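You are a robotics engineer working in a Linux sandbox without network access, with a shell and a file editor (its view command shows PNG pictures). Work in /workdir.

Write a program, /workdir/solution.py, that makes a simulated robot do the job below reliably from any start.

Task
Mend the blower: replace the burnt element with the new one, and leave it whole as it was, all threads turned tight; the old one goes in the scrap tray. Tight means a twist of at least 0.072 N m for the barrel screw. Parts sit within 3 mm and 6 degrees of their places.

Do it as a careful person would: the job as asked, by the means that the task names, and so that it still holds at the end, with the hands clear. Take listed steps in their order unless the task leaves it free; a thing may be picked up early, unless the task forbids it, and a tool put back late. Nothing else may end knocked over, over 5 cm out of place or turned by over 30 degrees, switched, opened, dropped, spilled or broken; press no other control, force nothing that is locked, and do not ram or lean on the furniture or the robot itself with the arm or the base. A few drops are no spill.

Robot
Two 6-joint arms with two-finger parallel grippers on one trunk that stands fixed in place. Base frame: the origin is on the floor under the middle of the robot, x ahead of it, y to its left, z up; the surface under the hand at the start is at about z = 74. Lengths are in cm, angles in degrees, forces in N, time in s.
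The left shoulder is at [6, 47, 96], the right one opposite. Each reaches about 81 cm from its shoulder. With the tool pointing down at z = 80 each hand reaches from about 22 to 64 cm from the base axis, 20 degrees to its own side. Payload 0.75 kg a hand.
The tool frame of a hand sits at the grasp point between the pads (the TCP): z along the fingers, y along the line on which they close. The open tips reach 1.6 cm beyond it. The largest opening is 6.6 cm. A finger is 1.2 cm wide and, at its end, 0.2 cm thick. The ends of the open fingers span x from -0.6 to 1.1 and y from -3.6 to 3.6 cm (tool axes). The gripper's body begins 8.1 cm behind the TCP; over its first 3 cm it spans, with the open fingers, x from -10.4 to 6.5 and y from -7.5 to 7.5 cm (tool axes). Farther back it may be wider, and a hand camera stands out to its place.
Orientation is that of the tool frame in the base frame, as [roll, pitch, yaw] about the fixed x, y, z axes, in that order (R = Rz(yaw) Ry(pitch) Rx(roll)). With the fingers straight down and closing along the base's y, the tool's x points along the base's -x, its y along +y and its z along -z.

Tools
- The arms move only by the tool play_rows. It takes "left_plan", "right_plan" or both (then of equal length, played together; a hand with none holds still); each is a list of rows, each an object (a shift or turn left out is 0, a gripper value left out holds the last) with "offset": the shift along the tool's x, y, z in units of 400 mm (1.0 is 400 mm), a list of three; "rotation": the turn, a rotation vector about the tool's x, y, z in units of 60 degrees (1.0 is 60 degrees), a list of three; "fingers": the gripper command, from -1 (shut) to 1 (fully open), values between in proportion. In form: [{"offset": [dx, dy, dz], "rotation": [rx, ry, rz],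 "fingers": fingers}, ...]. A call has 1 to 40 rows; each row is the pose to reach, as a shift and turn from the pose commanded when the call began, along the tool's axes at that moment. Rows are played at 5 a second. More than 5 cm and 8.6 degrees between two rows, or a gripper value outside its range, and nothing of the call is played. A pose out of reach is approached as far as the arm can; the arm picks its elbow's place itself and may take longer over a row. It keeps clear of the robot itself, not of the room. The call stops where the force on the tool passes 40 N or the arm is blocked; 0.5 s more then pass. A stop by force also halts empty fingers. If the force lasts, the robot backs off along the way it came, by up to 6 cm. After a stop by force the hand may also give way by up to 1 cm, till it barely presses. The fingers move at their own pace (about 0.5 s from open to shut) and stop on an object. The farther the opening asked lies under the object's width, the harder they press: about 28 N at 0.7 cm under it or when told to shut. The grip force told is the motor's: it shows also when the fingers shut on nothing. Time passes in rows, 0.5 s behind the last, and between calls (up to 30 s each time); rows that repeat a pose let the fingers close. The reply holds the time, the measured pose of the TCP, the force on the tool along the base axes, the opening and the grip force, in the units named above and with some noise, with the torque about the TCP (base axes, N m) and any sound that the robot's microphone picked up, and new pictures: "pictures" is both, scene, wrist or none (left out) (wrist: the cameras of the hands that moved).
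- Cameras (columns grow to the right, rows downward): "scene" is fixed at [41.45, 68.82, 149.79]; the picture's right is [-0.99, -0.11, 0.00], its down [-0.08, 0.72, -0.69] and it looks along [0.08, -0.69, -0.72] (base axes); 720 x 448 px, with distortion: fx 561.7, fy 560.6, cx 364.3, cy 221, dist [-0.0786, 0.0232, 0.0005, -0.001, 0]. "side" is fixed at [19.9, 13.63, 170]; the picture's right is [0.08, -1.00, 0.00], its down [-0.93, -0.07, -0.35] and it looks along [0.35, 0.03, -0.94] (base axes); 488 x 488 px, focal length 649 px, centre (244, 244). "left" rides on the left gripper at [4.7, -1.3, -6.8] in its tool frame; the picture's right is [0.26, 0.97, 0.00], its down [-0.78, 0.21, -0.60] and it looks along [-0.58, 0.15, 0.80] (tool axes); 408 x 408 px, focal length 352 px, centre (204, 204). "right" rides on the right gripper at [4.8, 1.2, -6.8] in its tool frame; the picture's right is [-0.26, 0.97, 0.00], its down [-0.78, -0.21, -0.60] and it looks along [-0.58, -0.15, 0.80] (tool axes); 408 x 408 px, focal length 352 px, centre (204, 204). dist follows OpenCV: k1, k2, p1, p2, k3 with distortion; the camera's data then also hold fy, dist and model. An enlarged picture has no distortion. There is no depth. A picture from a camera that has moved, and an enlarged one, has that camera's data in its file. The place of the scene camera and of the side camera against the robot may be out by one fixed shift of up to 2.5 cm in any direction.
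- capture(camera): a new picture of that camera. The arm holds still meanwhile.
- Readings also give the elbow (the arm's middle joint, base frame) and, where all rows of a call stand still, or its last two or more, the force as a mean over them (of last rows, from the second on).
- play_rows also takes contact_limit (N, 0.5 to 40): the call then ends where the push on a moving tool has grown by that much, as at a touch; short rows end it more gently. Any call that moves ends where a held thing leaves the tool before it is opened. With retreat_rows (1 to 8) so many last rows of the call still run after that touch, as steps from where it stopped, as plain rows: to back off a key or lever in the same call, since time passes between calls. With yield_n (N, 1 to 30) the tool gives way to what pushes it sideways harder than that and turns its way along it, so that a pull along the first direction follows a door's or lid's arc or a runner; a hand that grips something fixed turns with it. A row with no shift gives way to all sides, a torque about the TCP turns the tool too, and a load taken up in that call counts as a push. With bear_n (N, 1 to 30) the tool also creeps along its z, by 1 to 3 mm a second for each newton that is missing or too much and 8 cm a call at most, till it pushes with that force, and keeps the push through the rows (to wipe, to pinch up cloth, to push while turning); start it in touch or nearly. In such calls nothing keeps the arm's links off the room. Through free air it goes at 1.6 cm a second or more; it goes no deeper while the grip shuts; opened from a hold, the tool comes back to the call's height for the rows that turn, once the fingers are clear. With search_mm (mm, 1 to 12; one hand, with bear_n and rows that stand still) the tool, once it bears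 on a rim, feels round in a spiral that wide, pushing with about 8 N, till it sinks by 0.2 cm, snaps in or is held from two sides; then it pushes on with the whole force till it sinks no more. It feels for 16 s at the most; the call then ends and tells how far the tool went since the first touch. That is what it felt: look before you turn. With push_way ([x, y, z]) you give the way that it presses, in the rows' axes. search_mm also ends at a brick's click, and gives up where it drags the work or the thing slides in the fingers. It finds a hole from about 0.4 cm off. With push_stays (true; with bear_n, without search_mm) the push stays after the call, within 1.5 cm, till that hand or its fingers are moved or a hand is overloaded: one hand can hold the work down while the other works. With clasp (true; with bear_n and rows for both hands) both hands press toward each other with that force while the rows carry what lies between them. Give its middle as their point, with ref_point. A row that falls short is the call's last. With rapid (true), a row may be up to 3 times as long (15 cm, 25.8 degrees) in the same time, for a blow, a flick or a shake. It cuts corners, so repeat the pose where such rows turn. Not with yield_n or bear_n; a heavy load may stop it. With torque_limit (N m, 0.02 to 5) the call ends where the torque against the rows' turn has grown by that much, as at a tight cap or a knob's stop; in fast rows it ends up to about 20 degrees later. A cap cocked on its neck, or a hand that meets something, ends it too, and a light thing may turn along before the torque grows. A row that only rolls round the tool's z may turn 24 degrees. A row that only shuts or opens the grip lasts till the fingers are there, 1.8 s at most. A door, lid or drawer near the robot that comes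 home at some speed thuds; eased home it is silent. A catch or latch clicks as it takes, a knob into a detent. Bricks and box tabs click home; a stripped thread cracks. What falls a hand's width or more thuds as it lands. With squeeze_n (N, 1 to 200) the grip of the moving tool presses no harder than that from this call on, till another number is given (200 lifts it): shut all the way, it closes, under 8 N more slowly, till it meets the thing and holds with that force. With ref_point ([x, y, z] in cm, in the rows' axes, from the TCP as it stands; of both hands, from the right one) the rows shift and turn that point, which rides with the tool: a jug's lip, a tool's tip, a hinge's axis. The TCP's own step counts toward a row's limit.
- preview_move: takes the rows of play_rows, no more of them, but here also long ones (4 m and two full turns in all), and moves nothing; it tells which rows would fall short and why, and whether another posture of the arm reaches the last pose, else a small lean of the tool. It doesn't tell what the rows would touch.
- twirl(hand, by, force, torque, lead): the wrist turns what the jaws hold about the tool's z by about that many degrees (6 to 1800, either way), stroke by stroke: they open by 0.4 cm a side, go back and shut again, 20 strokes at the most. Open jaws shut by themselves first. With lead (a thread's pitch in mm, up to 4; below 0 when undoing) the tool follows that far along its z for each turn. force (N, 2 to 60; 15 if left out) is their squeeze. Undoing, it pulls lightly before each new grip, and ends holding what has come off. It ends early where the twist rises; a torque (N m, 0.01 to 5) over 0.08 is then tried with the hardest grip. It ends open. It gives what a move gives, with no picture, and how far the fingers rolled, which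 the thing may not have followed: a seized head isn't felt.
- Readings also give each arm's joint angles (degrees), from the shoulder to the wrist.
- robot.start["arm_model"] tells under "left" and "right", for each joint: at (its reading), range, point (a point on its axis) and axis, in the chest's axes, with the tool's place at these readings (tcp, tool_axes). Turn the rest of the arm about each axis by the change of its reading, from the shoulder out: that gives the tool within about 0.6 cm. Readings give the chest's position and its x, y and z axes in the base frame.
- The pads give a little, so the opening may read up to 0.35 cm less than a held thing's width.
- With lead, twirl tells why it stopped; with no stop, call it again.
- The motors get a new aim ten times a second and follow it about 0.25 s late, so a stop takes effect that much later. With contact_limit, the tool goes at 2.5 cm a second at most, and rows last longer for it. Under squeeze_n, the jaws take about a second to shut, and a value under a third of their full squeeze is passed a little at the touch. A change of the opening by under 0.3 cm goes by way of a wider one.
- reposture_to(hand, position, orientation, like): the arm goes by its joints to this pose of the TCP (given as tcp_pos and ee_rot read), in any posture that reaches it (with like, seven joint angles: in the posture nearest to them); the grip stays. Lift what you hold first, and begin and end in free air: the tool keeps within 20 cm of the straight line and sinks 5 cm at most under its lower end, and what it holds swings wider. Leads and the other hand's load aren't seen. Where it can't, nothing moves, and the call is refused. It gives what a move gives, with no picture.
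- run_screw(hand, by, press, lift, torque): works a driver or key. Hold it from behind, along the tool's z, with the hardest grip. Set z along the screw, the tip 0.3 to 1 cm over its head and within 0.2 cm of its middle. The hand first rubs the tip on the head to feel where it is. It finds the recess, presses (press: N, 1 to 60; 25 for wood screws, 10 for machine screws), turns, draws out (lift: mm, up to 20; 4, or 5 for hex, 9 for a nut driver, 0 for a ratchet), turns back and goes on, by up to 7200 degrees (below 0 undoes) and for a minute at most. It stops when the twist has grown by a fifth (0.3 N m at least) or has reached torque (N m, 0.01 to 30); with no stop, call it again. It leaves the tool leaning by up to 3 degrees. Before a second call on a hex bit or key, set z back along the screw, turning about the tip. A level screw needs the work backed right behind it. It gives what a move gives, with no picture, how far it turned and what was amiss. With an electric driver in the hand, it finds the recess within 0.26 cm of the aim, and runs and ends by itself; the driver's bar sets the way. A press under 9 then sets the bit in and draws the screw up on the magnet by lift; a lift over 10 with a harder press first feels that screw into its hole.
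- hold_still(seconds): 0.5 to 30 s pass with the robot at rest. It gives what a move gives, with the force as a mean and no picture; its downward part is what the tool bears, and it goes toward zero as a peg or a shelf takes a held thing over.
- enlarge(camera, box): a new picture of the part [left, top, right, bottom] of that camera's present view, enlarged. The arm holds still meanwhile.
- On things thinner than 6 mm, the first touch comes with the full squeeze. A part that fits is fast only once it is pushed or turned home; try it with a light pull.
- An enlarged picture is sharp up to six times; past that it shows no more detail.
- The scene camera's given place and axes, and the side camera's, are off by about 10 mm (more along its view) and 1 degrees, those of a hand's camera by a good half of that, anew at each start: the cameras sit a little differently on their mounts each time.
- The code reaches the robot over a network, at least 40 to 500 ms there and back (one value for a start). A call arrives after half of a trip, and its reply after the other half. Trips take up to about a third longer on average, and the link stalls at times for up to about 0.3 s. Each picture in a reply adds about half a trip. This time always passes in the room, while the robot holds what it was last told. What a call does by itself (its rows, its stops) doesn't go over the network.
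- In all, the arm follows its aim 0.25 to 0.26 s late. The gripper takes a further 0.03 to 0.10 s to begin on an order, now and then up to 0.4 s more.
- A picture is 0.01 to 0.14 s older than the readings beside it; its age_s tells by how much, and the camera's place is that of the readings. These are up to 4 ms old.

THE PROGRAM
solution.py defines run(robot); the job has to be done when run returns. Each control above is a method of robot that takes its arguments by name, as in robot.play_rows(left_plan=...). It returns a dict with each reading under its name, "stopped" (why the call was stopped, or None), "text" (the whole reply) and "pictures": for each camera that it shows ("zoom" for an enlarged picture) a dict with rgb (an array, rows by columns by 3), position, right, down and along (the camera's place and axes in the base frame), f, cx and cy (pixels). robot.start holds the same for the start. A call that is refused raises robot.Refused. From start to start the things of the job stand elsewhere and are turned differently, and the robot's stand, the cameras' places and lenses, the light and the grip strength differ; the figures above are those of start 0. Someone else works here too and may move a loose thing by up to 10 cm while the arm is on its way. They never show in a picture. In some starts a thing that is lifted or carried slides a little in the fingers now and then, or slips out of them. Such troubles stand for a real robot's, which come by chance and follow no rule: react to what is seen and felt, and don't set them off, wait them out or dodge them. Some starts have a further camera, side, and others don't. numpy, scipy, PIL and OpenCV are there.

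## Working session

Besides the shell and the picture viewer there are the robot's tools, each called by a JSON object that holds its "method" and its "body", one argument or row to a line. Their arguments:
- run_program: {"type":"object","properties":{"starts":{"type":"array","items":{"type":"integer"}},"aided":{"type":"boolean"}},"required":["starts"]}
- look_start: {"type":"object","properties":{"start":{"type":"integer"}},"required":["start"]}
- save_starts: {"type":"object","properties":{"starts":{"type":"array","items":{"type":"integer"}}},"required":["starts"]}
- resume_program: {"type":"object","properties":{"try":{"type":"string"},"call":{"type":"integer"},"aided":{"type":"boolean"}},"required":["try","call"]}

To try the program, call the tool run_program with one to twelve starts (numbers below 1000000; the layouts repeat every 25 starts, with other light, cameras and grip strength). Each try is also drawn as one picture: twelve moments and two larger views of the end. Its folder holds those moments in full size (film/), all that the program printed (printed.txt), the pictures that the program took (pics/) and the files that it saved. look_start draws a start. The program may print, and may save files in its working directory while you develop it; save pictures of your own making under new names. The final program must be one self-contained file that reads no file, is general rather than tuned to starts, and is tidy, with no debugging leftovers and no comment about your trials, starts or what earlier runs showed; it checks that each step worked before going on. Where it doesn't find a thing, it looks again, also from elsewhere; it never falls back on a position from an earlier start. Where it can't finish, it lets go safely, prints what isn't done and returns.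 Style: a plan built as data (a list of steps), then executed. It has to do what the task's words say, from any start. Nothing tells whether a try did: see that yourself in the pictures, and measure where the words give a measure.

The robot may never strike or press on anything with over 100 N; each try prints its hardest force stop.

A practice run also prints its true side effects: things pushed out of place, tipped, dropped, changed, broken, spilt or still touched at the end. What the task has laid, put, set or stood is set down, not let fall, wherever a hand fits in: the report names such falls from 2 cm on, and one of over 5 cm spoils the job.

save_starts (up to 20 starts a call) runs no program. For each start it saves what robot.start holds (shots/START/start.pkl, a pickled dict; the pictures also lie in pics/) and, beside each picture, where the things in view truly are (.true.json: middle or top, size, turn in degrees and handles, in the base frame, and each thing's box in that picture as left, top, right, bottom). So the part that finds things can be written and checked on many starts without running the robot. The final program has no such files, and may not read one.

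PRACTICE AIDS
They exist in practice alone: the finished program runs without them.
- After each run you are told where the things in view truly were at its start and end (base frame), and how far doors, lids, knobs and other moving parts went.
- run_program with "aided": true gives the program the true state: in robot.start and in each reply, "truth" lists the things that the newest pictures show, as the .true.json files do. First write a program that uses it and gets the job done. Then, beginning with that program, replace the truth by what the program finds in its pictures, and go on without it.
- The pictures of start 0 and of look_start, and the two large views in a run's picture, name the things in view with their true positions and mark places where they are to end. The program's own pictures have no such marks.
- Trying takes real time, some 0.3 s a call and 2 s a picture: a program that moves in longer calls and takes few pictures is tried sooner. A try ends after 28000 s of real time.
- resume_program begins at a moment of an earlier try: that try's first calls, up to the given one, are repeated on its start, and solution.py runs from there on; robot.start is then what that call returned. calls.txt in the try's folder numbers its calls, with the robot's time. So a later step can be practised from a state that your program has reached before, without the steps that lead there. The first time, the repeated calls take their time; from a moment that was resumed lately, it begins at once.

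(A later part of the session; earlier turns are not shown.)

```bash
cd /workdir; cat dev/cfg.json; cat solution.py; python3 dev/lint.py; wc -l dev/src/*; ls runs | tail -5; free -m; nproc; df -h /workdir | tail -1
```

```text
{"verb":1}
exec(open('/workdir/dev/S.py').read()); exec(open('/workdir/dev/dbg.py').read()); exec(open('/workdir/dev/drive.py').read())
unused look_over None
2180 lines; longest 129 ; over 120: 8
   211 dev/src/a_motion.py
   207 dev/src/b_arm.py
   117 dev/src/c_shapes.py
   120 dev/src/d_models.py
   187 dev/src/e_vision.py
   262 dev/src/f_world.py
    72 dev/src/g_room.py
   222 dev/src/h_look.py
   361 dev/src/i_hands.py
   421 dev/src/j_job.py
  2180 total
070_start0
071_start53
072_start53
073_start0
074_start0
               total        used        free      shared  buff/cache   available
Mem:            3984         357        3523          13         350        3627
Swap:              0           0           0
2
/dev/vda        252G  4.1G   78G   6% /
```

```bash
cd /workdir; cat dev/drive.py; cat dev/S.py; cat dev/dbg.py
```

```text
CFG=json.load(open('/workdir/dev/cfg.json'))
globals().update(CFG.get('set',{}))
class Done(Exception): pass
import builtins
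LOGF=open('log.txt','w',buffering=1); NOTES=[]
def print(*a,**k):
    builtins.print(*a,file=LOGF,**k)
    if a and str(a[0]).startswith(('Setback','Not done','The blower','LEFT','END','TROUBLE')): NOTES.append('@%d '%CALLS[0]+' '.join(map(str,a))[:110])
_attempt=Job.attempt; NEXT=[0]; T0=time.time()
def attempt(self,action,*args):
    step=(action,*args); k=NEXT[0]; own=k<len(PLAN) and PLAN[k]==step
    if own and k>=CFG.get('end',99) or time.time()-T0>CFG.get('cap',3300): raise Done
    print('STEP',k if own else '-',action,*args,'call',CALLS[0],'t',self.link.readings['time'],'real',round(time.time()-T0),flush=True)
    r=_attempt(self,action,*args)
    if r is None and own: NEXT[0]+=1
    dump(self,'c%d.pkl'%CALLS[0],step=NEXT[0],trouble=r is not None)
    open('states.txt','a').write('%s %s c%d.pkl\n'%(self.link.readings['time'],','.join(map(str,self.link.readings['left_tcp_pos'])),CALLS[0]))
    if r is not None:
        import traceback; print('   at',' > '.join('%s:%d'%(f.name,f.lineno) for f in traceback.extract_tb(r.__traceback__)[1:] if f.name!='g'),'call',CALLS[0])
    elif TRUTH and args and args[0] in TN: compare(self,'blower',args[0])
    if r is not None and CFG.get('halt'): print('TROUBLE',r); raise Done
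    return r
Job.attempt=attempt
_run=run
def run(robot):
    VERB[0]=CFG.get('verb',1); print('wall',time.strftime('%H:%M:%S')); job=None
    try:
        if robot.start['time']==0 and CFG.get('exp0'):
            exec(open('/workdir/dev/'+CFG['exp0']).read(),globals()); return experiment(Job(robot))
        if robot.start['time']==0: return _run(robot)
        if 'state' in CFG: name=glob.glob('/workdir/runs/'+CFG['state'])[0]
        else:
            key='%s %s '%(robot.start['time'],','.join(map(str,robot.start['left_tcp_pos'])))
            name=[os.path.dirname(f)+'/'+l.split()[2] for f in sorted(glob.glob('/workdir/runs/*/states.txt')) for l in open(f) if l.startswith(key)][-1]
        S=pickle.load(open(name,'rb')); job=restore(Job,robot,name); NEXT[0]=CFG.get('step',S.get('step')); print('resumed',name)
        if CFG.get('exp'):
            exec(open('/workdir/dev/'+CFG['exp']).read(),globals()); return experiment(job)
        if S.get('trouble'): job.attempt('recover')
        print('LEFT',list(execute(job,PLAN[NEXT[0]:])))
    except Done: pass
    finally:
        savelog(); print('END call',CALLS[0],'real',round(time.time()-T0),'wall',time.strftime('%H:%M:%S'),'cpu',round(time.process_time()),'cwd',os.getcwd(),'MB',__import__('resource').getrusage(0).ru_maxrss//1024,{k:np.round(v).tolist() for k,v in SPENT.items()}); builtins.print('\n'.join(NOTES if len(NOTES)<9 else NOTES[:4]+['...']+NOTES[-4:]))
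import glob,pickle,sys,time
for _f in sorted(glob.glob('/workdir/dev/src/[a-y]_*.py')): exec(compile(open(_f).read(),_f,'exec'))
np.set_printoptions(precision=2,suppress=True,linewidth=200)
START=pickle.load(open('/workdir/shots/0/start.pkl','rb'))
def slim(r): return {k:v for k,v in r.items() if k not in('pictures','text')}
def arms(robot):
    if 'arm_model' not in robot.start: robot.start['arm_model']=START['arm_model']
    k=Link(robot); return k,Arm(k,'left'),Arm(k,'right')
def truth(k,name):
    return [t for t in k.readings.get('truth',[]) if name in t['name'] and 'centre' in t]
def brief(k,name): print('     ',[(t['name'][:9],t['centre'],t['yaw'],t['tilt']) for t in truth(k,name)])
def extra(k):
    L=[l for l in k.readings['text'].split('\n') if not l.startswith(('time:','left_','right_','chest','left joints','right joints'))]
    if L: print('   TEXT',L)
def show(A,tag=''):
    print(tag,'t',A.link.readings['time'],A.read('tcp_pos'),A.read('ee_rot'),'F',A.read('wrist_force'),'M',A.read('moment'),'gap',A.gap,A.link.readings['stopped'] or '')
def Rm(e): return Rotation.from_euler('xyz',e,degrees=True).as_matrix()
def spin(A,tip,ax,ang,P=None,step=8.,dz=0):
    p0,R0=A.pose(); P=p0+R0@tip if P is None else P; a=R0@ax; n=int(max(1,np.ceil(abs(ang)/step))); Q=[]; q=A.q
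    for i in range(1,n+1):
        R=turn(a*ang*i/n)@R0; q=A.reach(P+a*dz*i/n-R@tip,R,q); Q.append(q)
    return Q
def cal0(L):
    L.errors[OFFSETS]=[0.3,0.45,-2.2,0,-2.1,0.4]
    G=turn([1.5,1.5,0])@downward(180); tip=vec(0,.05,12.85); S=vec(45.13,27.69,85.3)+[.09,.08,0]
    q=L.chain.solve(S-G@tip,G); p,R=L.pose_at(q); L.errors[18:21]=vec(45.5,27.1,85.2)-p-R@tip
    return L.errors[18:21],R[:,2]
def tr(k,*names):
    out=[]
    for n in names:
        for t in truth(k,n): out.append('%s %s y%s t%s'%(t['name'].split()[-1][:4],t['centre'],t['yaw'],t['tilt']))
    print('    ','; '.join(out),(k.readings['stopped'] or '')[:60],[l for l in k.readings['text'].split('\n') if 'heard' in l] or '')
# development hooks: logging of observations, truth comparison, state pickles
import json,os
NPIC=[0]; SPENT={}; LOG=[]; CALLS=[0]; VERB=[1]; TRUTH={}; PLAYS=[]; SCREWS=[]
_call=Link.call
def call(self,name,**kw):
    t0=time.time(); s0=self.readings['time']; r=_call(self,name,**kw); CALLS[0]+=1; NPIC[0]+=name in('capture','enlarge'); e=SPENT.setdefault(name,[0,0,0]); e[0]+=1; e[1]+=time.time()-t0; e[2]+=self.readings['time']-s0
    for t in r.get('truth',[]):
        if 'centre' in t: TRUTH[t['name']]=dict(t,call=CALLS[0])
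    s=[(t['centre'],t['yaw'],t['tilt']) for t in r.get('truth',[]) if 'barrel screw' in t['name'] and 'centre' in t]
    if s: SCREWS[:]=s
    if r.get('stopped') and VERB[0]: print('      ! call',CALLS[0],r['stopped'][:90])
    h=[l for l in r.get('text','').split('\n') if 'heard' in l]
    if h and VERB[0]: print('      ~ call',CALLS[0],h)
    return r
Link.call=call
def _all(w,arm):
    LOG[-1]['all']={t.name:w.seen_from(arm,t) for t in w.things.values() if t.p is not None}
    LOG[-1]['sketch']=[t.name for t in w.things.values() if t.model is not MODELS[t.name]]
    LOG[-1]['hands']=[(h.gap,*w.seen_from(arm,h)) for h in w.arms]
_match=World.match
def match(self,arm,view,item):
    p0,R0=self.seen_from(arm,item)
    f,lesson=_match(self,arm,view,item); p,R=lesson[:2]
    name=item.side+' hand' if isinstance(item,Arm) else item.name
    if not getattr(view,'logged',0):
        view.logged=1; LOG.append(dict(view=dict(k=NPIC[0],f=view.f,cx=view.centre[0]+.5,cy=view.centre[1]+.5),call=CALLS[0],arm=arm.side,gap=arm.gap,items=[])); _all(self,arm)
    LOG[-1]['items'].append((name,p0,R0,p,R,f))
    if name not in LOG[-1]['all']: _all(self,arm)
    if VERB[0]>1: print('      obs',CALLS[0],arm.side[0],name,'%.2f'%f,'d',R.T@(p-p0),R.T@rotvec(R@R0.T))
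    return f,lesson
World.match=match
_learn=World.learn
def learn(self,viewer,*a):
    _learn(self,viewer,*a)
    if isinstance(viewer,Arm): _all(self,viewer)
World.learn=learn
_play=Arm.play
def play(self,path,free=True):
    q0,s0=self.q,self.play_state.copy(); boost=1; _play(self,path,free); PLAYS.append((CALLS[0],self.side,q0,s0,path[-1],len(path),free,boost,self.q,self.play_state.copy()))
Arm.play=play
def savelog(name='log.pkl'):
    for e in LOG: e['view'].update(back=e['view']['k']-NPIC[0]-1,dir=os.getcwd())
    pickle.dump(LOG,open(name,'wb')); pickle.dump(PLAYS,open('plays.pkl','wb'))
def dump(job,name,**more):
    w=job.world; w.catch_up(); ref=lambda x:None if x is None else ('arm',x.side) if isinstance(x,Arm) else ('thing',x.name)
    S=dict(more,time=job.link.readings['time'],tcp=job.link.readings['left_tcp_pos'],calls=CALLS[0],spread=w.spread,arms={a.side:(a.errors,a.play_state,w.joints[a],w.mounts[a]) for a in w.arms},
       things={t.name:(ref(t.parent),t.p,t.R) for t in w.things.values()},model=job.link.robot.start['arm_model'],sketch=[t.name for t in w.things.values() if t.model is not MODELS[t.name]],
       notes={k:v for k,v in vars(job).items() if isinstance(v,(dict,list,float,int,np.ndarray))})
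    pickle.dump(S,open(name,'wb'))
def restore(cls,robot,name):
    S=pickle.load(open(name,'rb')); robot.start['arm_model']=S['model']; robot.start['pictures']=START['pictures']
    job=cls(robot); w=job.world; CALLS[0]=S['calls']; w.spread=S['spread']
    for a in w.arms: a.errors,a.play_state,w.joints[a],w.mounts[a]=S['arms'][a.side]
    for n,(par,p,R) in S['things'].items():
        t=w[n]; t.p,t.R=p,R; t.parent=None if par is None else w[par[1]] if par[0]=='thing' else getattr(w,par[1])
    for n in S.get('sketch',[]): w[n].model=SKETCHES[n]
    n=S['notes']; job.last_seen.update(n.pop('last_seen')); vars(job).update(n); return job
TN={'new element':('new element',vec(0,0,2.15)),'burnt element':('burnt element',vec(0,0,2.15)),'tray':('scrap tray',vec(0,0,1.4)),'driver':('cross screwdriver',vec(0,0,10.2)),
    'nozzle':('nozzle',vec(0,0,2.2)),'guard':('heat guard',vec(0,0,2.9)),'barrel':('steel barrel',vec(0,0,3.75)),'sleeve':('sleeve',vec(0,0,2.9)),'blower':('hand blower',vec(3.75,0,-4.55))}
def compare(job,*names):
    w=job.world; out=[]
    for n in names:
        T=[t for k,t in TRUTH.items() if TN[n][0] in k and ('hand blower'!=TN[n][0] or 'board' not in k)]
        if w[n].p is None or not T: out.append(n+' ?'); continue
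        t=T[0]; p,R=w.relative(w[n],None)
        out.append('%s err%s tilt %.1f/%s yaw %.0f/%s%s'%(n,p+R@TN[n][1]-t['centre'],angle_between(R[:,2],Z),t['tilt'],bearing(R[:,0]) if R[2,2]>.7 else bearing(R[:,2]),t['yaw'],'' if t['call']==CALLS[0] else ' (old %d)'%(CALLS[0]-t['call'])))
    print('   =',CALLS[0],'; '.join(out))
_shut=Hands.shut
def shut(self,arm,thing):
    p,R=self.world.relative(thing,arm); sf=arm.set_fingers; gaps=[]
    arm.set_fingers=lambda *a,**k:(sf(*a,**k),gaps.append(arm.gap))[0]
    try: _shut(self,arm,thing)
    finally:
        del arm.set_fingers
        h=-p@R[:,2]
        if VERB[0]: print('   shut',CALLS[0],arm.side,thing.name,'gap',gaps[:1],'h %.2f'%h,'off',p+R[:,2]*h,'axis',R[:,2])
Hands.shut=shut

def _tr(name,part='centre'): return [t[part] for k,t in TRUTH.items() if name in k]
_stroke=Job.stroke
def stroke(self,screw,way):
    c=CALLS[0]; r=_stroke(self,screw,way)
    if VERB[0]: print('   stroke',CALLS[0],'n',CALLS[0]-c,screw,way,r,'M',self.left.read('moment')[2],'q7',round(self.left.q[5]),'pre',self.world.relative(self.world['driver'],self.blower)[0]-SCREW_HOLES[screw],end=' ')
    return r
Job.stroke=stroke
_touch=World.touch
def touch(self,thing,base,place,within):
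    p=self.relative(thing,base)[0]-place; t0=thing.p; _touch(self,thing,base,place,within)
    if VERB[0]: print('TOUCH' if within[0]>1 else 'sat',p,'tip',thing.p,'d',thing.p-t0,end='\n' if within[0]>1 else ' ')
World.touch=touch
_lift=Job.lift_bit
def lift_bit(self,screw):
    if VERB[0]: print('at',self.world.relative(self.world['driver'],self.blower)[0]-SCREW_HOLES[screw],'fit',' '.join('%s%.0f'%(i[0][:3],100*i[5]) for i in LOG[-1]['items']),[s[0][2] for s in SCREWS])
    _lift(self,screw)
Job.lift_bit=lift_bit
_sight=Job.sight_tip
def sight_tip(self):
    d=self.world['driver']; p0=d.p; _sight(self)
    if VERB[0]: print('   sight',CALLS[0],d.p,'d',d.p-p0,'roll %.0f'%bearing(d.R[:,0]),'gap',self.left.gap,'fit',[round(i[5],2) for e in LOG[-2:] for i in e['items']])
Job.sight_tip=sight_tip
_gauge=Job.gauge
def gauge(self,thing,*a):
    h=_gauge(self,thing,*a); p,R=self.world.relative(thing,self.blower)
    if VERB[0]: print('   gauge',CALLS[0],thing.name,p,rotvec(R),'fit',' '.join('%s%.0f'%(i[0][:3],100*i[5]) for i in LOG[-1]['items'] if i[5] is not None),'F',self.left.read('wrist_force'))
    return h
Job.gauge=gauge
_pins=Job.sight_pins
def sight_pins(self,thing):
    r0=bearing(thing.R[:,0]); ps=World.pin_scores; sc=[]
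    World.pin_scores=lambda *a:(sc.append(ps(*a)),sc[-1])[1]
    try: _pins(self,thing)
    finally: World.pin_scores=ps; print('   pins',CALLS[0],'roll %.1f -> %.1f'%(r0,bearing(thing.R[:,0])),sc,[round(i[5],2) for e in LOG[-2:] for i in e['items']])
Job.sight_pins=sight_pins
_heads=Job.screw_heads; HANG=[]
def screw_heads(self,risen,half):
    h=_heads(self,risen,half)
    if risen: print('   heads',CALLS[0],[round(float(cv2.matchTemplate(a,b,cv2.TM_CCOEFF_NORMED).max()),2) for a,b in zip(h,HANG)],SCREWS)
    else: HANG[:]=h
    return h
Job.screw_heads=screw_heads
def traced(cls,name):
    f=getattr(cls,name)
    def g(self,*a,**k):
        if VERB[0]: print('  >',CALLS[0],name,*[x.name for x in a if isinstance(x,Thing)],flush=True)
        return f(self,*a,**k)
    setattr(cls,name,g)
for _n in 'seek locate pick_lying pick_standing lay_handily hand_over park pull_off find_pins check_blower is_fast seat_barrel sight_pins'.split(): traced(Job,_n)
```

{"method": "run_program", "body": {
  "starts": [77,78,79,95,75,80,81,82,84,85,86,87],
  "aided": true
}}

```text
start 77: the program ran to its end; ended at 2681 s after 1728 calls; force stops 0; side effects: none; picture: runs/075_start77/film.png
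truly, at the start (base frame, cm): steel barrel middle [50.5, 19.0, 88.1], turned -90.0 degrees; heat guard middle [50.5, 19.0, 87.3], turned -90.0 degrees; new element middle [58.3, 8.6, 76.0], turned -179.0 degrees; nozzle middle [50.5, 19.0, 93.5], turned -90.0 degrees; scrap tray top [58.4, -4.3, 75.3], turned 7.0 degrees; cross screwdriver middle [39.0, -5.0, 76.4], turned 90.0 degrees; scrap tray middle [58.4, -4.3, 76.3], turned 7.0 degrees; hand blower middle [54.2, 19.0, 79.8], turned -90.0 degrees; blower kit board middle [49.0, 19.0, 74.9], turned -90.0 degrees
truly, at the end (base frame, cm): ceramic diffuser middle [50.8, 18.8, 90.4], turned -86.0 degrees; steel barrel middle [50.8, 18.7, 88.1], turned 90.0 degrees; heat guard middle [38.7, 55.1, 77.8], turned -90.0 degrees; new element middle [50.8, 18.8, 86.6], turned 89.0 degrees; barrel screw middle [50.8, 15.7, 84.4], turned 72.0 degrees; nozzle middle [50.6, 55.1, 77.1], turned -90.0 degrees; burnt element middle [60.3, -3.2, 76.5], turned 53.0 degrees; scrap tray top [58.4, -4.5, 75.3], turned 7.0 degrees; hand blower middle [54.6, 18.8, 79.8], turned -90.0 degrees; cross screwdriver middle [39.2, -4.7, 76.4], turned 89.0 degrees; blower kit board middle [49.1, 19.0, 74.9], turned -90.0 degrees
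@698 Setback in 'put on new element': the new element does not show in the jaws
@749 Setback in 'put on new element': there is no free way for the left hand
@918 Setback in 'put on barrel': the left arm stopped in row 2 (left hand): the held thing left the tool; the comma
@1728 END call 1728 real 3305 wall 18:31:35 cpu 313 cwd /workdir/runs/075_start77 MB 243 {'play_rows': [1315.0, 2402

start 78: the program ran to its end; ended at 1160 s after 899 calls; force stops 0; side effects: none; picture: runs/075_start78/film.png
truly, at the start (base frame, cm): steel barrel middle [45.5, 19.0, 88.1], turned -90.0 degrees; heat guard middle [45.5, 19.0, 87.3], turned -90.0 degrees; new element middle [44.6, 29.0, 76.0], turned 48.0 degrees; nozzle middle [45.5, 19.0, 93.5], turned -90.0 degrees; scrap tray top [51.5, -6.7, 75.3], turned 111.0 degrees; cross screwdriver middle [34.0, -5.0, 76.4], turned 90.0 degrees; scrap tray middle [51.5, -6.7, 76.3], turned 111.0 degrees; hand blower middle [49.2, 19.0, 79.8], turned -90.0 degrees; blower kit board middle [44.0, 19.0, 74.9], turned -90.0 degrees
truly, at the end (base frame, cm): mica sleeve middle [51.5, 43.0, 77.8], turned -92.0 degrees; ceramic diffuser middle [51.4, 43.0, 80.9], turned -92.0 degrees; steel barrel middle [34.1, 36.0, 79.3], turned 179.0 degrees; heat guard middle [39.3, 55.0, 77.8], turned -89.0 degrees; new element middle [43.0, -17.2, 76.1], turned 120.0 degrees; barrel screw middle [37.1, 36.0, 75.7], turned -71.0 degrees; nozzle middle [51.2, 55.0, 77.1], turned -90.0 degrees; burnt element middle [51.8, -7.1, 76.5], turned 30.0 degrees; scrap tray top [51.5, -6.7, 75.3], turned 111.0 degrees; hand blower middle [49.3, 18.9, 79.8], turned -90.0 degrees; blower kit board middle [44.0, 19.0, 74.9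], turned -90.0 degrees; cross screwdriver middle [34.0, -4.9, 76.4], turned 90.0 degrees; scrap tray middle [51.5, -6.7, 76.3], turned 111.0 degrees
@596 Setback in 'put on new element': the new element is not where it was
@619 Setback in 'put on new element': the new element is not where it was
@638 Setback in 'put on new element': the new element is not where it was
@657 Setback in 'put on new element': the new element is not where it was
@859 Setback in 'put on new element': the new element does not go on
@899 Not done: put on new element; put on sleeve; put on barrel; tighten 0; tighten 1; put back driver; put on guar
@899 END call 899 real 1650 wall 18:04:00 cpu 191 cwd /workdir/runs/075_start78 MB 233 {'play_rows': [632.0, 1094.0

start 79: the program ran to its end; ended at 1455 s after 833 calls; force stops 6, the hardest at 43 N; side effects: none; picture: runs/075_start79/film.png
truly, at the start (base frame, cm): steel barrel middle [40.5, 14.0, 88.1], turned -90.0 degrees; heat guard middle [40.5, 14.0, 87.3], turned -90.0 degrees; new element middle [43.0, -1.7, 76.0], turned 32.0 degrees; nozzle middle [40.5, 14.0, 93.5], turned -90.0 degrees; scrap tray top [44.7, -11.0, 75.3], turned 3.0 degrees; cross screwdriver middle [29.0, -10.0, 76.4], turned 90.0 degrees; hand blower middle [44.2, 14.0, 79.8], turned -90.0 degrees; blower kit board middle [39.0, 14.0, 74.9], turned -90.0 degrees; scrap tray middle [44.7, -11.0, 76.3], turned 3.0 degrees
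truly, at the end (base frame, cm): mica sleeve middle [50.5, 34.2, 77.8], turned -90.0 degrees; ceramic diffuser middle [50.5, 34.3, 80.9], turned -90.0 degrees; steel barrel middle [29.1, 31.1, 79.3], turned 179.0 degrees; heat guard middle [40.5, 44.1, 77.8], turned -91.0 degrees; new element middle [43.1, -1.7, 76.0], turned 32.0 degrees; barrel screw middle [32.1, 31.0, 75.7], turned -164.0 degrees; nozzle middle [50.6, 50.1, 77.1], turned -90.0 degrees; burnt element middle [44.4, -10.7, 76.5], turned -89.0 degrees; scrap tray top [44.8, -11.0, 75.3], turned 3.0 degrees; hand blower middle [44.3, 14.0, 79.8], turned -90.0 degrees; cross screwdriver middle [29.2, -10.0, 76.4], turned 89.0 degrees; blower kit board middle [39.1, 14.0, 74.9], turned -90.0 degrees; scrap tray middle [44.8, -11.0, 76.3], turned 3.0 degrees
@692 Setback in 'put on new element': the right arm stopped in row 1 (right hand): the force on the tool passed its
@734 Setback in 'put on new element': the right arm stopped in row 1 (right hand): the force on the tool passed its
@764 Setback in 'put on new element': the right arm stopped in row 1 (right hand): the force on the tool passed its
@792 Setback in 'put on new element': the right arm stopped in row 1 (right hand): the force on the tool passed its
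@825 Setback in 'put on new element': the right arm stopped in row 1 (right hand): the force on the tool passed its
@833 Not done: put on new element; put on sleeve; put on barrel; tighten 0; tighten 1; put back driver; put on guar
@833 END call 833 real 1785 wall 18:06:13 cpu 149 cwd /workdir/runs/075_start79 MB 217 {'play_rows': [625.0, 1295.0

start 95: the program ran to its end; ended at 2084 s after 1663 calls; force stops 0; side effects: none; picture: runs/075_start95/film.png
truly, at the start (base frame, cm): steel barrel middle [40.5, 14.0, 88.1], turned -90.0 degrees; heat guard middle [40.5, 14.0, 87.3], turned -90.0 degrees; new element middle [52.4, 1.7, 76.0], turned 65.0 degrees; nozzle middle [40.5, 14.0, 93.5], turned -90.0 degrees; scrap tray top [46.0, -16.0, 75.3], turned -90.0 degrees; cross screwdriver middle [29.0, -10.0, 76.4], turned 90.0 degrees; scrap tray middle [46.0, -16.0, 76.3], turned -90.0 degrees; hand blower middle [44.2, 14.0, 79.8], turned -90.0 degrees; blower kit board middle [39.0, 14.0, 74.9], turned -90.0 degrees; blower leaflet middle [72.7, 4.8, 87.3], turned -81.0 degrees
truly, at the end (base frame, cm): steel barrel middle [40.7, 13.7, 88.1], turned -89.0 degrees; heat guard middle [40.7, 13.8, 87.3], turned -90.0 degrees; new element middle [40.7, 13.8, 86.6], turned 94.0 degrees; barrel screw middle [40.7, 10.7, 84.4], turned 49.0 degrees; nozzle middle [40.7, 13.7, 93.5], turned -96.0 degrees; burnt element middle [46.3, -16.3, 76.5], turned 3.0 degrees; scrap tray top [46.0, -16.0, 75.3], turned -90.0 degrees; hand blower middle [44.4, 13.8, 79.8], turned -90.0 degrees; cross screwdriver middle [29.2, -10.0, 76.4], turned 89.0 degrees; blower kit board middle [39.1, 14.0, 74.9], turned -90.0 degrees; scrap tray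 middle [46.0, -16.0, 76.3], turned -90.0 degrees
@710 Setback in 'put on new element': the new element does not go on
@847 Setback in 'put on new element': the new element does not go on
@1663 The blower is mended.
@1663 END call 1663 real 2904 wall 18:24:16 cpu 341 cwd /workdir/runs/075_start95 MB 224 {'play_rows': [1163.0, 1977

start 75: the program ran to its end; ended at 1632 s after 1235 calls; force stops 0; side effects: none; picture: runs/075_start75/film.png
truly, at the start (base frame, cm): steel barrel middle [45.5, 24.0, 88.1], turned -90.0 degrees; heat guard middle [45.5, 24.0, 87.3], turned -90.0 degrees; new element middle [54.9, 2.4, 76.1], turned -71.0 degrees; nozzle middle [45.5, 24.0, 93.5], turned -90.0 degrees; scrap tray top [51.0, -6.0, 75.3], turned -90.0 degrees; cross screwdriver middle [34.0, 0.0, 76.4], turned 90.0 degrees; scrap tray middle [51.0, -6.0, 76.3], turned -90.0 degrees; hand blower middle [49.2, 24.0, 79.8], turned -90.0 degrees; blower kit board middle [44.0, 24.0, 74.9], turned -90.0 degrees
truly, at the end (base frame, cm): steel barrel middle [45.8, 23.9, 88.1], turned -90.0 degrees; heat guard middle [45.8, 23.8, 87.3], turned -90.0 degrees; new element middle [45.7, 23.9, 86.6], turned -86.0 degrees; barrel screw middle [45.7, 20.8, 84.4], turned 78.0 degrees; nozzle middle [45.8, 23.9, 93.6], turned -90.0 degrees; burnt element middle [51.5, -6.5, 76.5], turned 0.0 degrees; scrap tray top [51.0, -6.0, 75.3], turned -90.0 degrees; hand blower middle [49.5, 23.9, 79.8], turned -90.0 degrees; blower kit board middle [44.1, 24.0, 74.9], turned -90.0 degrees; cross screwdriver middle [34.0, 0.0, 76.4], turned 90.0 degrees; scrap tray middle [51.0, -6.0, 76.3], turned -90.0 degrees
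@1235 The blower is mended.
@1235 END call 1235 real 2236 wall 18:13:11 cpu 232 cwd /workdir/runs/075_start75 MB 230 {'play_rows': [898.0, 1573.

start 80: the program ran to its end; ended at 1055 s after 707 calls; force stops 3, the hardest at 46 N; side effects: none; picture: runs/075_start80/film.png
truly, at the start (base frame, cm): steel barrel middle [40.5, 9.0, 88.1], turned -90.0 degrees; heat guard middle [40.5, 9.0, 87.3], turned -90.0 degrees; new element middle [47.8, -3.8, 76.0], turned 85.0 degrees; nozzle middle [40.5, 9.0, 93.5], turned -90.0 degrees; scrap tray top [46.8, -17.0, 75.3], turned 41.0 degrees; cross screwdriver middle [29.0, -15.0, 76.4], turned 90.0 degrees; hand blower middle [44.3, 9.0, 79.8], turned -90.0 degrees; blower kit board middle [39.0, 9.0, 74.9], turned -90.0 degrees; scrap tray middle [46.8, -17.0, 76.3], turned 41.0 degrees
truly, at the end (base frame, cm): mica sleeve middle [50.5, 29.1, 77.8], turned -94.0 degrees; ceramic diffuser middle [50.5, 29.1, 80.9], turned -93.0 degrees; steel barrel middle [29.1, 25.8, 79.3], turned 180.0 degrees; heat guard middle [40.6, 39.1, 77.8], turned -90.0 degrees; new element middle [52.3, 4.6, 76.1], turned 136.0 degrees; barrel screw middle [32.1, 25.8, 75.7], turned 2.0 degrees; nozzle middle [50.5, 45.0, 77.1], turned -90.0 degrees; burnt element middle [46.9, -17.5, 76.5], turned -45.0 degrees; scrap tray top [46.9, -17.0, 75.3], turned 41.0 degrees; cross screwdriver middle [29.2, -15.0, 76.4], turned 90.0 degrees; hand blower middle [44.3, 8.9, 79.8], turned -90.0 degrees; scrap tray middle [46.9, -17.0, 76.3], turned 41.0 degrees; blower kit board middle [39.0, 9.0, 74.9], turned -90.0 degrees
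@603 Setback in 'put on new element': the new element is not where it was
@631 Setback in 'put on new element': the new element does not show its pins
@655 Setback in 'put on new element': the left arm stopped in row 1 (left hand): the force on the tool passed its l
@681 Setback in 'put on new element': the left arm stopped in row 1 (left hand): the force on the tool passed its l
@699 Setback in 'put on new element': the left arm stopped in row 1 (left hand): the force on the tool passed its l
@707 Not done: put on new element; put on sleeve; put on barrel; tighten 0; tighten 1; put back driver; put on guar
@707 END call 707 real 1443 wall 17:59:54 cpu 148 cwd /workdir/runs/075_start80 MB 216 {'play_rows': [509.0, 988.0,

start 81: the program ran to its end; ended at 2509 s after 1756 calls; force stops 0; side effects: none; picture: runs/075_start81/film.png
truly, at the start (base frame, cm): steel barrel middle [40.5, 19.0, 88.1], turned -90.0 degrees; heat guard middle [40.5, 19.0, 87.3], turned -90.0 degrees; new element middle [39.2, -2.9, 76.0], turned 19.0 degrees; nozzle middle [40.5, 19.0, 93.5], turned -90.0 degrees; scrap tray top [46.0, -11.0, 75.3], turned -90.0 degrees; cross screwdriver middle [29.0, -5.0, 76.4], turned 90.0 degrees; hand blower middle [44.2, 19.0, 79.8], turned -90.0 degrees; blower kit board middle [39.0, 19.0, 74.9], turned -90.0 degrees; scrap tray middle [46.0, -11.0, 76.3], turned -90.0 degrees; blower leaflet middle [71.0, 16.7, 87.3], turned -97.0 degrees
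truly, at the end (base frame, cm): steel barrel middle [40.8, 18.8, 88.1], turned -90.0 degrees; heat guard middle [40.8, 18.8, 87.3], turned -90.0 degrees; new element middle [40.8, 18.8, 86.6], turned 90.0 degrees; barrel screw middle [40.8, 15.7, 84.4], turned 45.0 degrees; nozzle middle [40.8, 18.8, 93.5], turned -91.0 degrees; burnt element middle [46.1, -11.4, 76.5], turned 2.0 degrees; scrap tray top [46.1, -11.0, 75.3], turned -90.0 degrees; hand blower middle [44.5, 18.8, 79.8], turned -90.0 degrees; blower kit board middle [39.1, 18.9, 74.9], turned -90.0 degrees; cross screwdriver middle [28.9, -5.0, 76.4], turned 90.0 degrees; scrap tray middle [46.1, -11.0, 76.3], turned -90.0 degrees
@806 Setback in 'put on new element': the new element does not go on
@958 Setback in 'put on new element': the new element does not go on
@1126 Setback in 'put on new element': the new element does not go on
@1756 The blower is mended.
@1756 END call 1756 real 3163 wall 18:29:12 cpu 313 cwd /workdir/runs/075_start81 MB 227 {'play_rows': [1281.0, 2193

start 82: the program ran to its end; ended at 2629 s after 1931 calls; force stops 0; side effects: bl driver is still touched; picture: runs/075_start82/film.png
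truly, at the start (base frame, cm): ceramic diffuser middle [40.5, 14.0, 90.4], turned -90.0 degrees; steel barrel middle [40.5, 14.0, 88.1], turned -90.0 degrees; heat guard middle [40.5, 14.0, 87.3], turned -90.0 degrees; new element middle [51.5, -2.2, 76.0], turned -171.0 degrees; nozzle middle [40.5, 14.0, 93.5], turned -90.0 degrees; scrap tray top [46.0, -16.0, 75.3], turned -90.0 degrees; hand blower middle [44.2, 14.0, 79.8], turned -90.0 degrees; cross screwdriver middle [29.0, -10.0, 76.4], turned 90.0 degrees; blower kit board middle [39.0, 14.0, 74.9], turned -90.0 degrees; scrap tray middle [46.0, -16.0, 76.3], turned -90.0 degrees; blower leaflet middle [70.8, 9.1, 87.3], turned -85.0 degrees
truly, at the end (base frame, cm): ceramic diffuser middle [40.7, 13.8, 90.4], turned -98.0 degrees; steel barrel middle [40.6, 13.7, 88.1], turned -89.0 degrees; heat guard middle [40.9, 44.0, 77.8], turned -90.0 degrees; new element middle [40.7, 13.8, 86.6], turned 91.0 degrees; barrel screw middle [40.7, 16.9, 84.4], turned -115.0 degrees; barrel screw middle [40.1, 7.4, 76.4], turned -123.0 degrees; nozzle middle [50.7, 50.0, 77.1], turned -90.0 degrees; burnt element middle [45.7, -16.4, 76.4], turned 0.0 degrees; scrap tray top [46.0, -16.0, 75.3], turned -90.0 degrees; cross screwdriver middle [40.0, 11.3, 104.5], turned 111.0 degrees; hand blower middle [44.4, 13.8, 79.8], turned -90.0 degrees; blower kit board middle [39.1, 13.9, 74.9], turned -90.0 degrees; scrap tray middle [46.0, -16.0, 76.3], turned -90.0 degrees; blower leaflet middle [70.8, 9.1, 87.3], turned -85.0 degrees
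@650 Setback in 'put on new element': the new element is not where it was
@1432 Setback in 'tighten 1': screw 2 does not come to its end
@1603 Setback in 'tighten 1': screw 2 does not come to its end
@1767 Setback in 'tighten 1': screw 2 does not come to its end
@1931 Setback in 'tighten 1': screw 2 does not come to its end
@1931 END call 1931 real 3371 wall 18:31:22 cpu 326 cwd /workdir/runs/075_start82 MB 223 {'play_rows': [1442.0, 2468

start 84: the program ran to its end; ended at 1978 s after 1437 calls; force stops 0; side effects: none; picture: runs/075_start84/film.png
truly, at the start (base frame, cm): steel barrel middle [45.5, 9.0, 88.1], turned -90.0 degrees; heat guard middle [45.5, 9.0, 87.3], turned -90.0 degrees; new element middle [49.0, 21.1, 76.0], turned 28.0 degrees; nozzle middle [45.5, 9.0, 93.5], turned -90.0 degrees; scrap tray top [51.0, -21.0, 75.3], turned -90.0 degrees; cross screwdriver middle [34.0, -15.0, 76.4], turned 90.0 degrees; hand blower middle [49.3, 9.0, 79.8], turned -90.0 degrees; blower kit board middle [44.0, 9.0, 74.9], turned -90.0 degrees; scrap tray middle [51.0, -21.0, 76.3], turned -90.0 degrees
truly, at the end (base frame, cm): ceramic diffuser middle [45.7, 8.8, 90.4], turned -88.0 degrees; steel barrel middle [45.7, 8.7, 88.1], turned -89.0 degrees; heat guard middle [45.7, 8.7, 87.3], turned -90.0 degrees; new element middle [45.7, 8.8, 86.6], turned 93.0 degrees; barrel screw middle [45.7, 5.7, 84.4], turned 30.0 degrees; nozzle middle [45.7, 8.7, 93.5], turned -89.0 degrees; burnt element middle [51.3, -21.5, 76.4], turned 0.0 degrees; scrap tray top [51.1, -21.1, 75.3], turned -90.0 degrees; cross screwdriver middle [34.1, -15.0, 76.4], turned 90.0 degrees; scrap tray middle [51.1, -21.1, 76.3], turned -90.0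 degrees; hand blower middle [49.4, 8.8, 79.8], turned -90.0 degrees; blower kit board middle [44.1, 8.9, 74.9], turned -90.0 degrees
@1437 The blower is mended.
@1437 END call 1437 real 2578 wall 18:18:48 cpu 254 cwd /workdir/runs/075_start84 MB 222 {'play_rows': [1095.0, 1845

start 85: the program ran to its end; ended at 1496 s after 1134 calls; force stops 0; side effects: none; picture: runs/075_start85/film.png
truly, at the start (base frame, cm): steel barrel middle [40.5, 14.0, 88.1], turned -90.0 degrees; heat guard middle [40.5, 14.0, 87.3], turned -90.0 degrees; new element middle [52.7, 3.9, 76.0], turned 155.0 degrees; nozzle middle [40.5, 14.0, 93.5], turned -90.0 degrees; scrap tray top [46.0, -16.0, 75.3], turned -90.0 degrees; hand blower middle [44.3, 14.0, 79.8], turned -90.0 degrees; cross screwdriver middle [29.0, -10.0, 76.4], turned 90.0 degrees; blower kit board middle [39.0, 14.0, 74.9], turned -90.0 degrees; scrap tray middle [46.0, -16.0, 76.3], turned -90.0 degrees; blower leaflet middle [74.0, 5.9, 87.3], turned -95.0 degrees
truly, at the end (base frame, cm): steel barrel middle [40.7, 13.8, 88.1], turned -90.0 degrees; heat guard middle [40.7, 13.8, 87.3], turned -90.0 degrees; new element middle [40.7, 13.8, 86.6], turned 90.0 degrees; barrel screw middle [40.7, 10.7, 84.4], turned 48.0 degrees; nozzle middle [40.7, 13.8, 93.5], turned -89.0 degrees; burnt element middle [46.0, -16.2, 76.5], turned 1.0 degrees; scrap tray top [46.2, -16.0, 75.3], turned -90.0 degrees; hand blower middle [44.4, 13.8, 79.8], turned -90.0 degrees; cross screwdriver middle [28.9, -10.0, 76.4], turned 89.0 degrees; blower kit board middle [39.1, 13.9, 74.9], turned -90.0 degrees; scrap tray middle [46.2, -16.0, 76.3], turned -90.0 degrees
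@1134 The blower is mended.
@1134 END call 1134 real 2105 wall 18:10:24 cpu 217 cwd /workdir/runs/075_start85 MB 231 {'play_rows': [823.0, 1483.

start 86: the program ran to its end; ended at 2570 s after 1811 calls; force stops 2, the hardest at 49 N; side effects: none; picture: runs/075_start86/film.png
truly, at the start (base frame, cm): ceramic diffuser middle [40.5, 14.0, 90.4], turned -90.0 degrees; steel barrel middle [40.5, 14.0, 88.1], turned -90.0 degrees; heat guard middle [40.5, 14.0, 87.3], turned -90.0 degrees; new element middle [42.2, -1.2, 76.0], turned 12.0 degrees; nozzle middle [40.5, 14.0, 93.5], turned -90.0 degrees; scrap tray top [46.0, -16.0, 75.3], turned -90.0 degrees; cross screwdriver middle [29.0, -10.0, 76.4], turned 90.0 degrees; scrap tray middle [46.0, -16.0, 76.3], turned -90.0 degrees; hand blower middle [44.3, 14.0, 79.8], turned -90.0 degrees; blower kit board middle [39.0, 14.0, 74.9], turned -90.0 degrees
truly, at the end (base frame, cm): ceramic diffuser middle [40.9, 13.8, 90.4], turned -99.0 degrees; steel barrel middle [40.8, 13.8, 88.1], turned -90.0 degrees; heat guard middle [40.8, 13.7, 87.3], turned -90.0 degrees; new element middle [40.8, 13.8, 86.6], turned 93.0 degrees; nozzle middle [40.8, 13.8, 93.5], turned -89.0 degrees; burnt element middle [46.1, -16.5, 76.5], turned 0.0 degrees; scrap tray top [46.1, -16.1, 75.3], turned -90.0 degrees; hand blower middle [44.5, 13.8, 79.8], turned -90.0 degrees; cross screwdriver middle [29.2, -10.0, 76.4], turned 90.0 degrees; blower kit board middle [39.1, 13.9, 74.9], turned -90.0 degrees; scrap tray middle [46.1, -16.1, 76.3], turned -90.0 degrees
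@979 Setback in 'put on new element': the right arm stopped in row 1 (right hand): the force on the tool passed its
@1011 Setback in 'put on new element': the right arm stopped in row 1 (right hand): the force on the tool passed its
@1297 Setback in 'tighten 0': the right arm stopped in row 8 (right hand): the held thing left the tool; the command
@1713 Setback in 'put on nozzle': the nozzle is not where it was
...
@1745 Setback in 'put on nozzle': the nozzle is not where it was
@1761 Setback in 'put on nozzle': the nozzle is not where it was
@1811 The blower is mended.
@1811 END call 1811 real 3232 wall 18:29:05 cpu 328 cwd /workdir/runs/075_start86 MB 233 {'play_rows': [1347.0, 2339

start 87: the program ran to its end; ended at 2082 s after 1642 calls; force stops 0; side effects: none; picture: runs/075_start87/film.png
truly, at the start (base frame, cm): steel barrel middle [40.5, 19.0, 88.1], turned -90.0 degrees; heat guard middle [40.5, 19.0, 87.3], turned -90.0 degrees; new element middle [33.9, 1.4, 76.0], turned -83.0 degrees; nozzle middle [40.5, 19.0, 93.5], turned -90.0 degrees; scrap tray top [46.0, -11.0, 75.3], turned -90.0 degrees; cross screwdriver middle [29.0, -5.0, 76.4], turned 90.0 degrees; scrap tray middle [46.0, -11.0, 76.3], turned -90.0 degrees; hand blower middle [44.2, 19.0, 79.8], turned -90.0 degrees; blower kit board middle [39.0, 19.0, 74.9], turned -90.0 degrees; blower leaflet middle [68.8, 17.8, 87.3], turned -95.0 degrees
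truly, at the end (base frame, cm): ceramic diffuser middle [40.7, 18.7, 90.4], turned -93.0 degrees; steel barrel middle [40.7, 18.7, 88.1], turned -89.0 degrees; heat guard middle [40.8, 18.6, 87.3], turned -90.0 degrees; new element middle [40.7, 18.8, 86.6], turned 93.0 degrees; nozzle middle [40.7, 18.7, 93.5], turned -88.0 degrees; burnt element middle [45.4, -11.6, 76.5], turned 2.0 degrees; scrap tray top [46.1, -11.0, 75.3], turned -90.0 degrees; hand blower middle [44.5, 18.8, 79.8], turned -90.0 degrees; blower kit board middle [39.1, 18.9, 74.9], turned -90.0 degrees; cross screwdriver middle [29.4, -4.9, 76.4], turned 88.0 degrees; scrap tray middle [46.1, -11.0, 76.3], turned -90.0 degrees
@1524 Setback in 'put on nozzle': the nozzle is not where it was
@1554 Setback in 'put on nozzle': the nozzle is not to be seen
@1572 Setback in 'put on nozzle': the nozzle is not where it was
@1642 The blower is mended.
@1642 END call 1642 real 2830 wall 18:22:21 cpu 289 cwd /workdir/runs/075_start87 MB 222 {'play_rows': [1226.0, 2055
```

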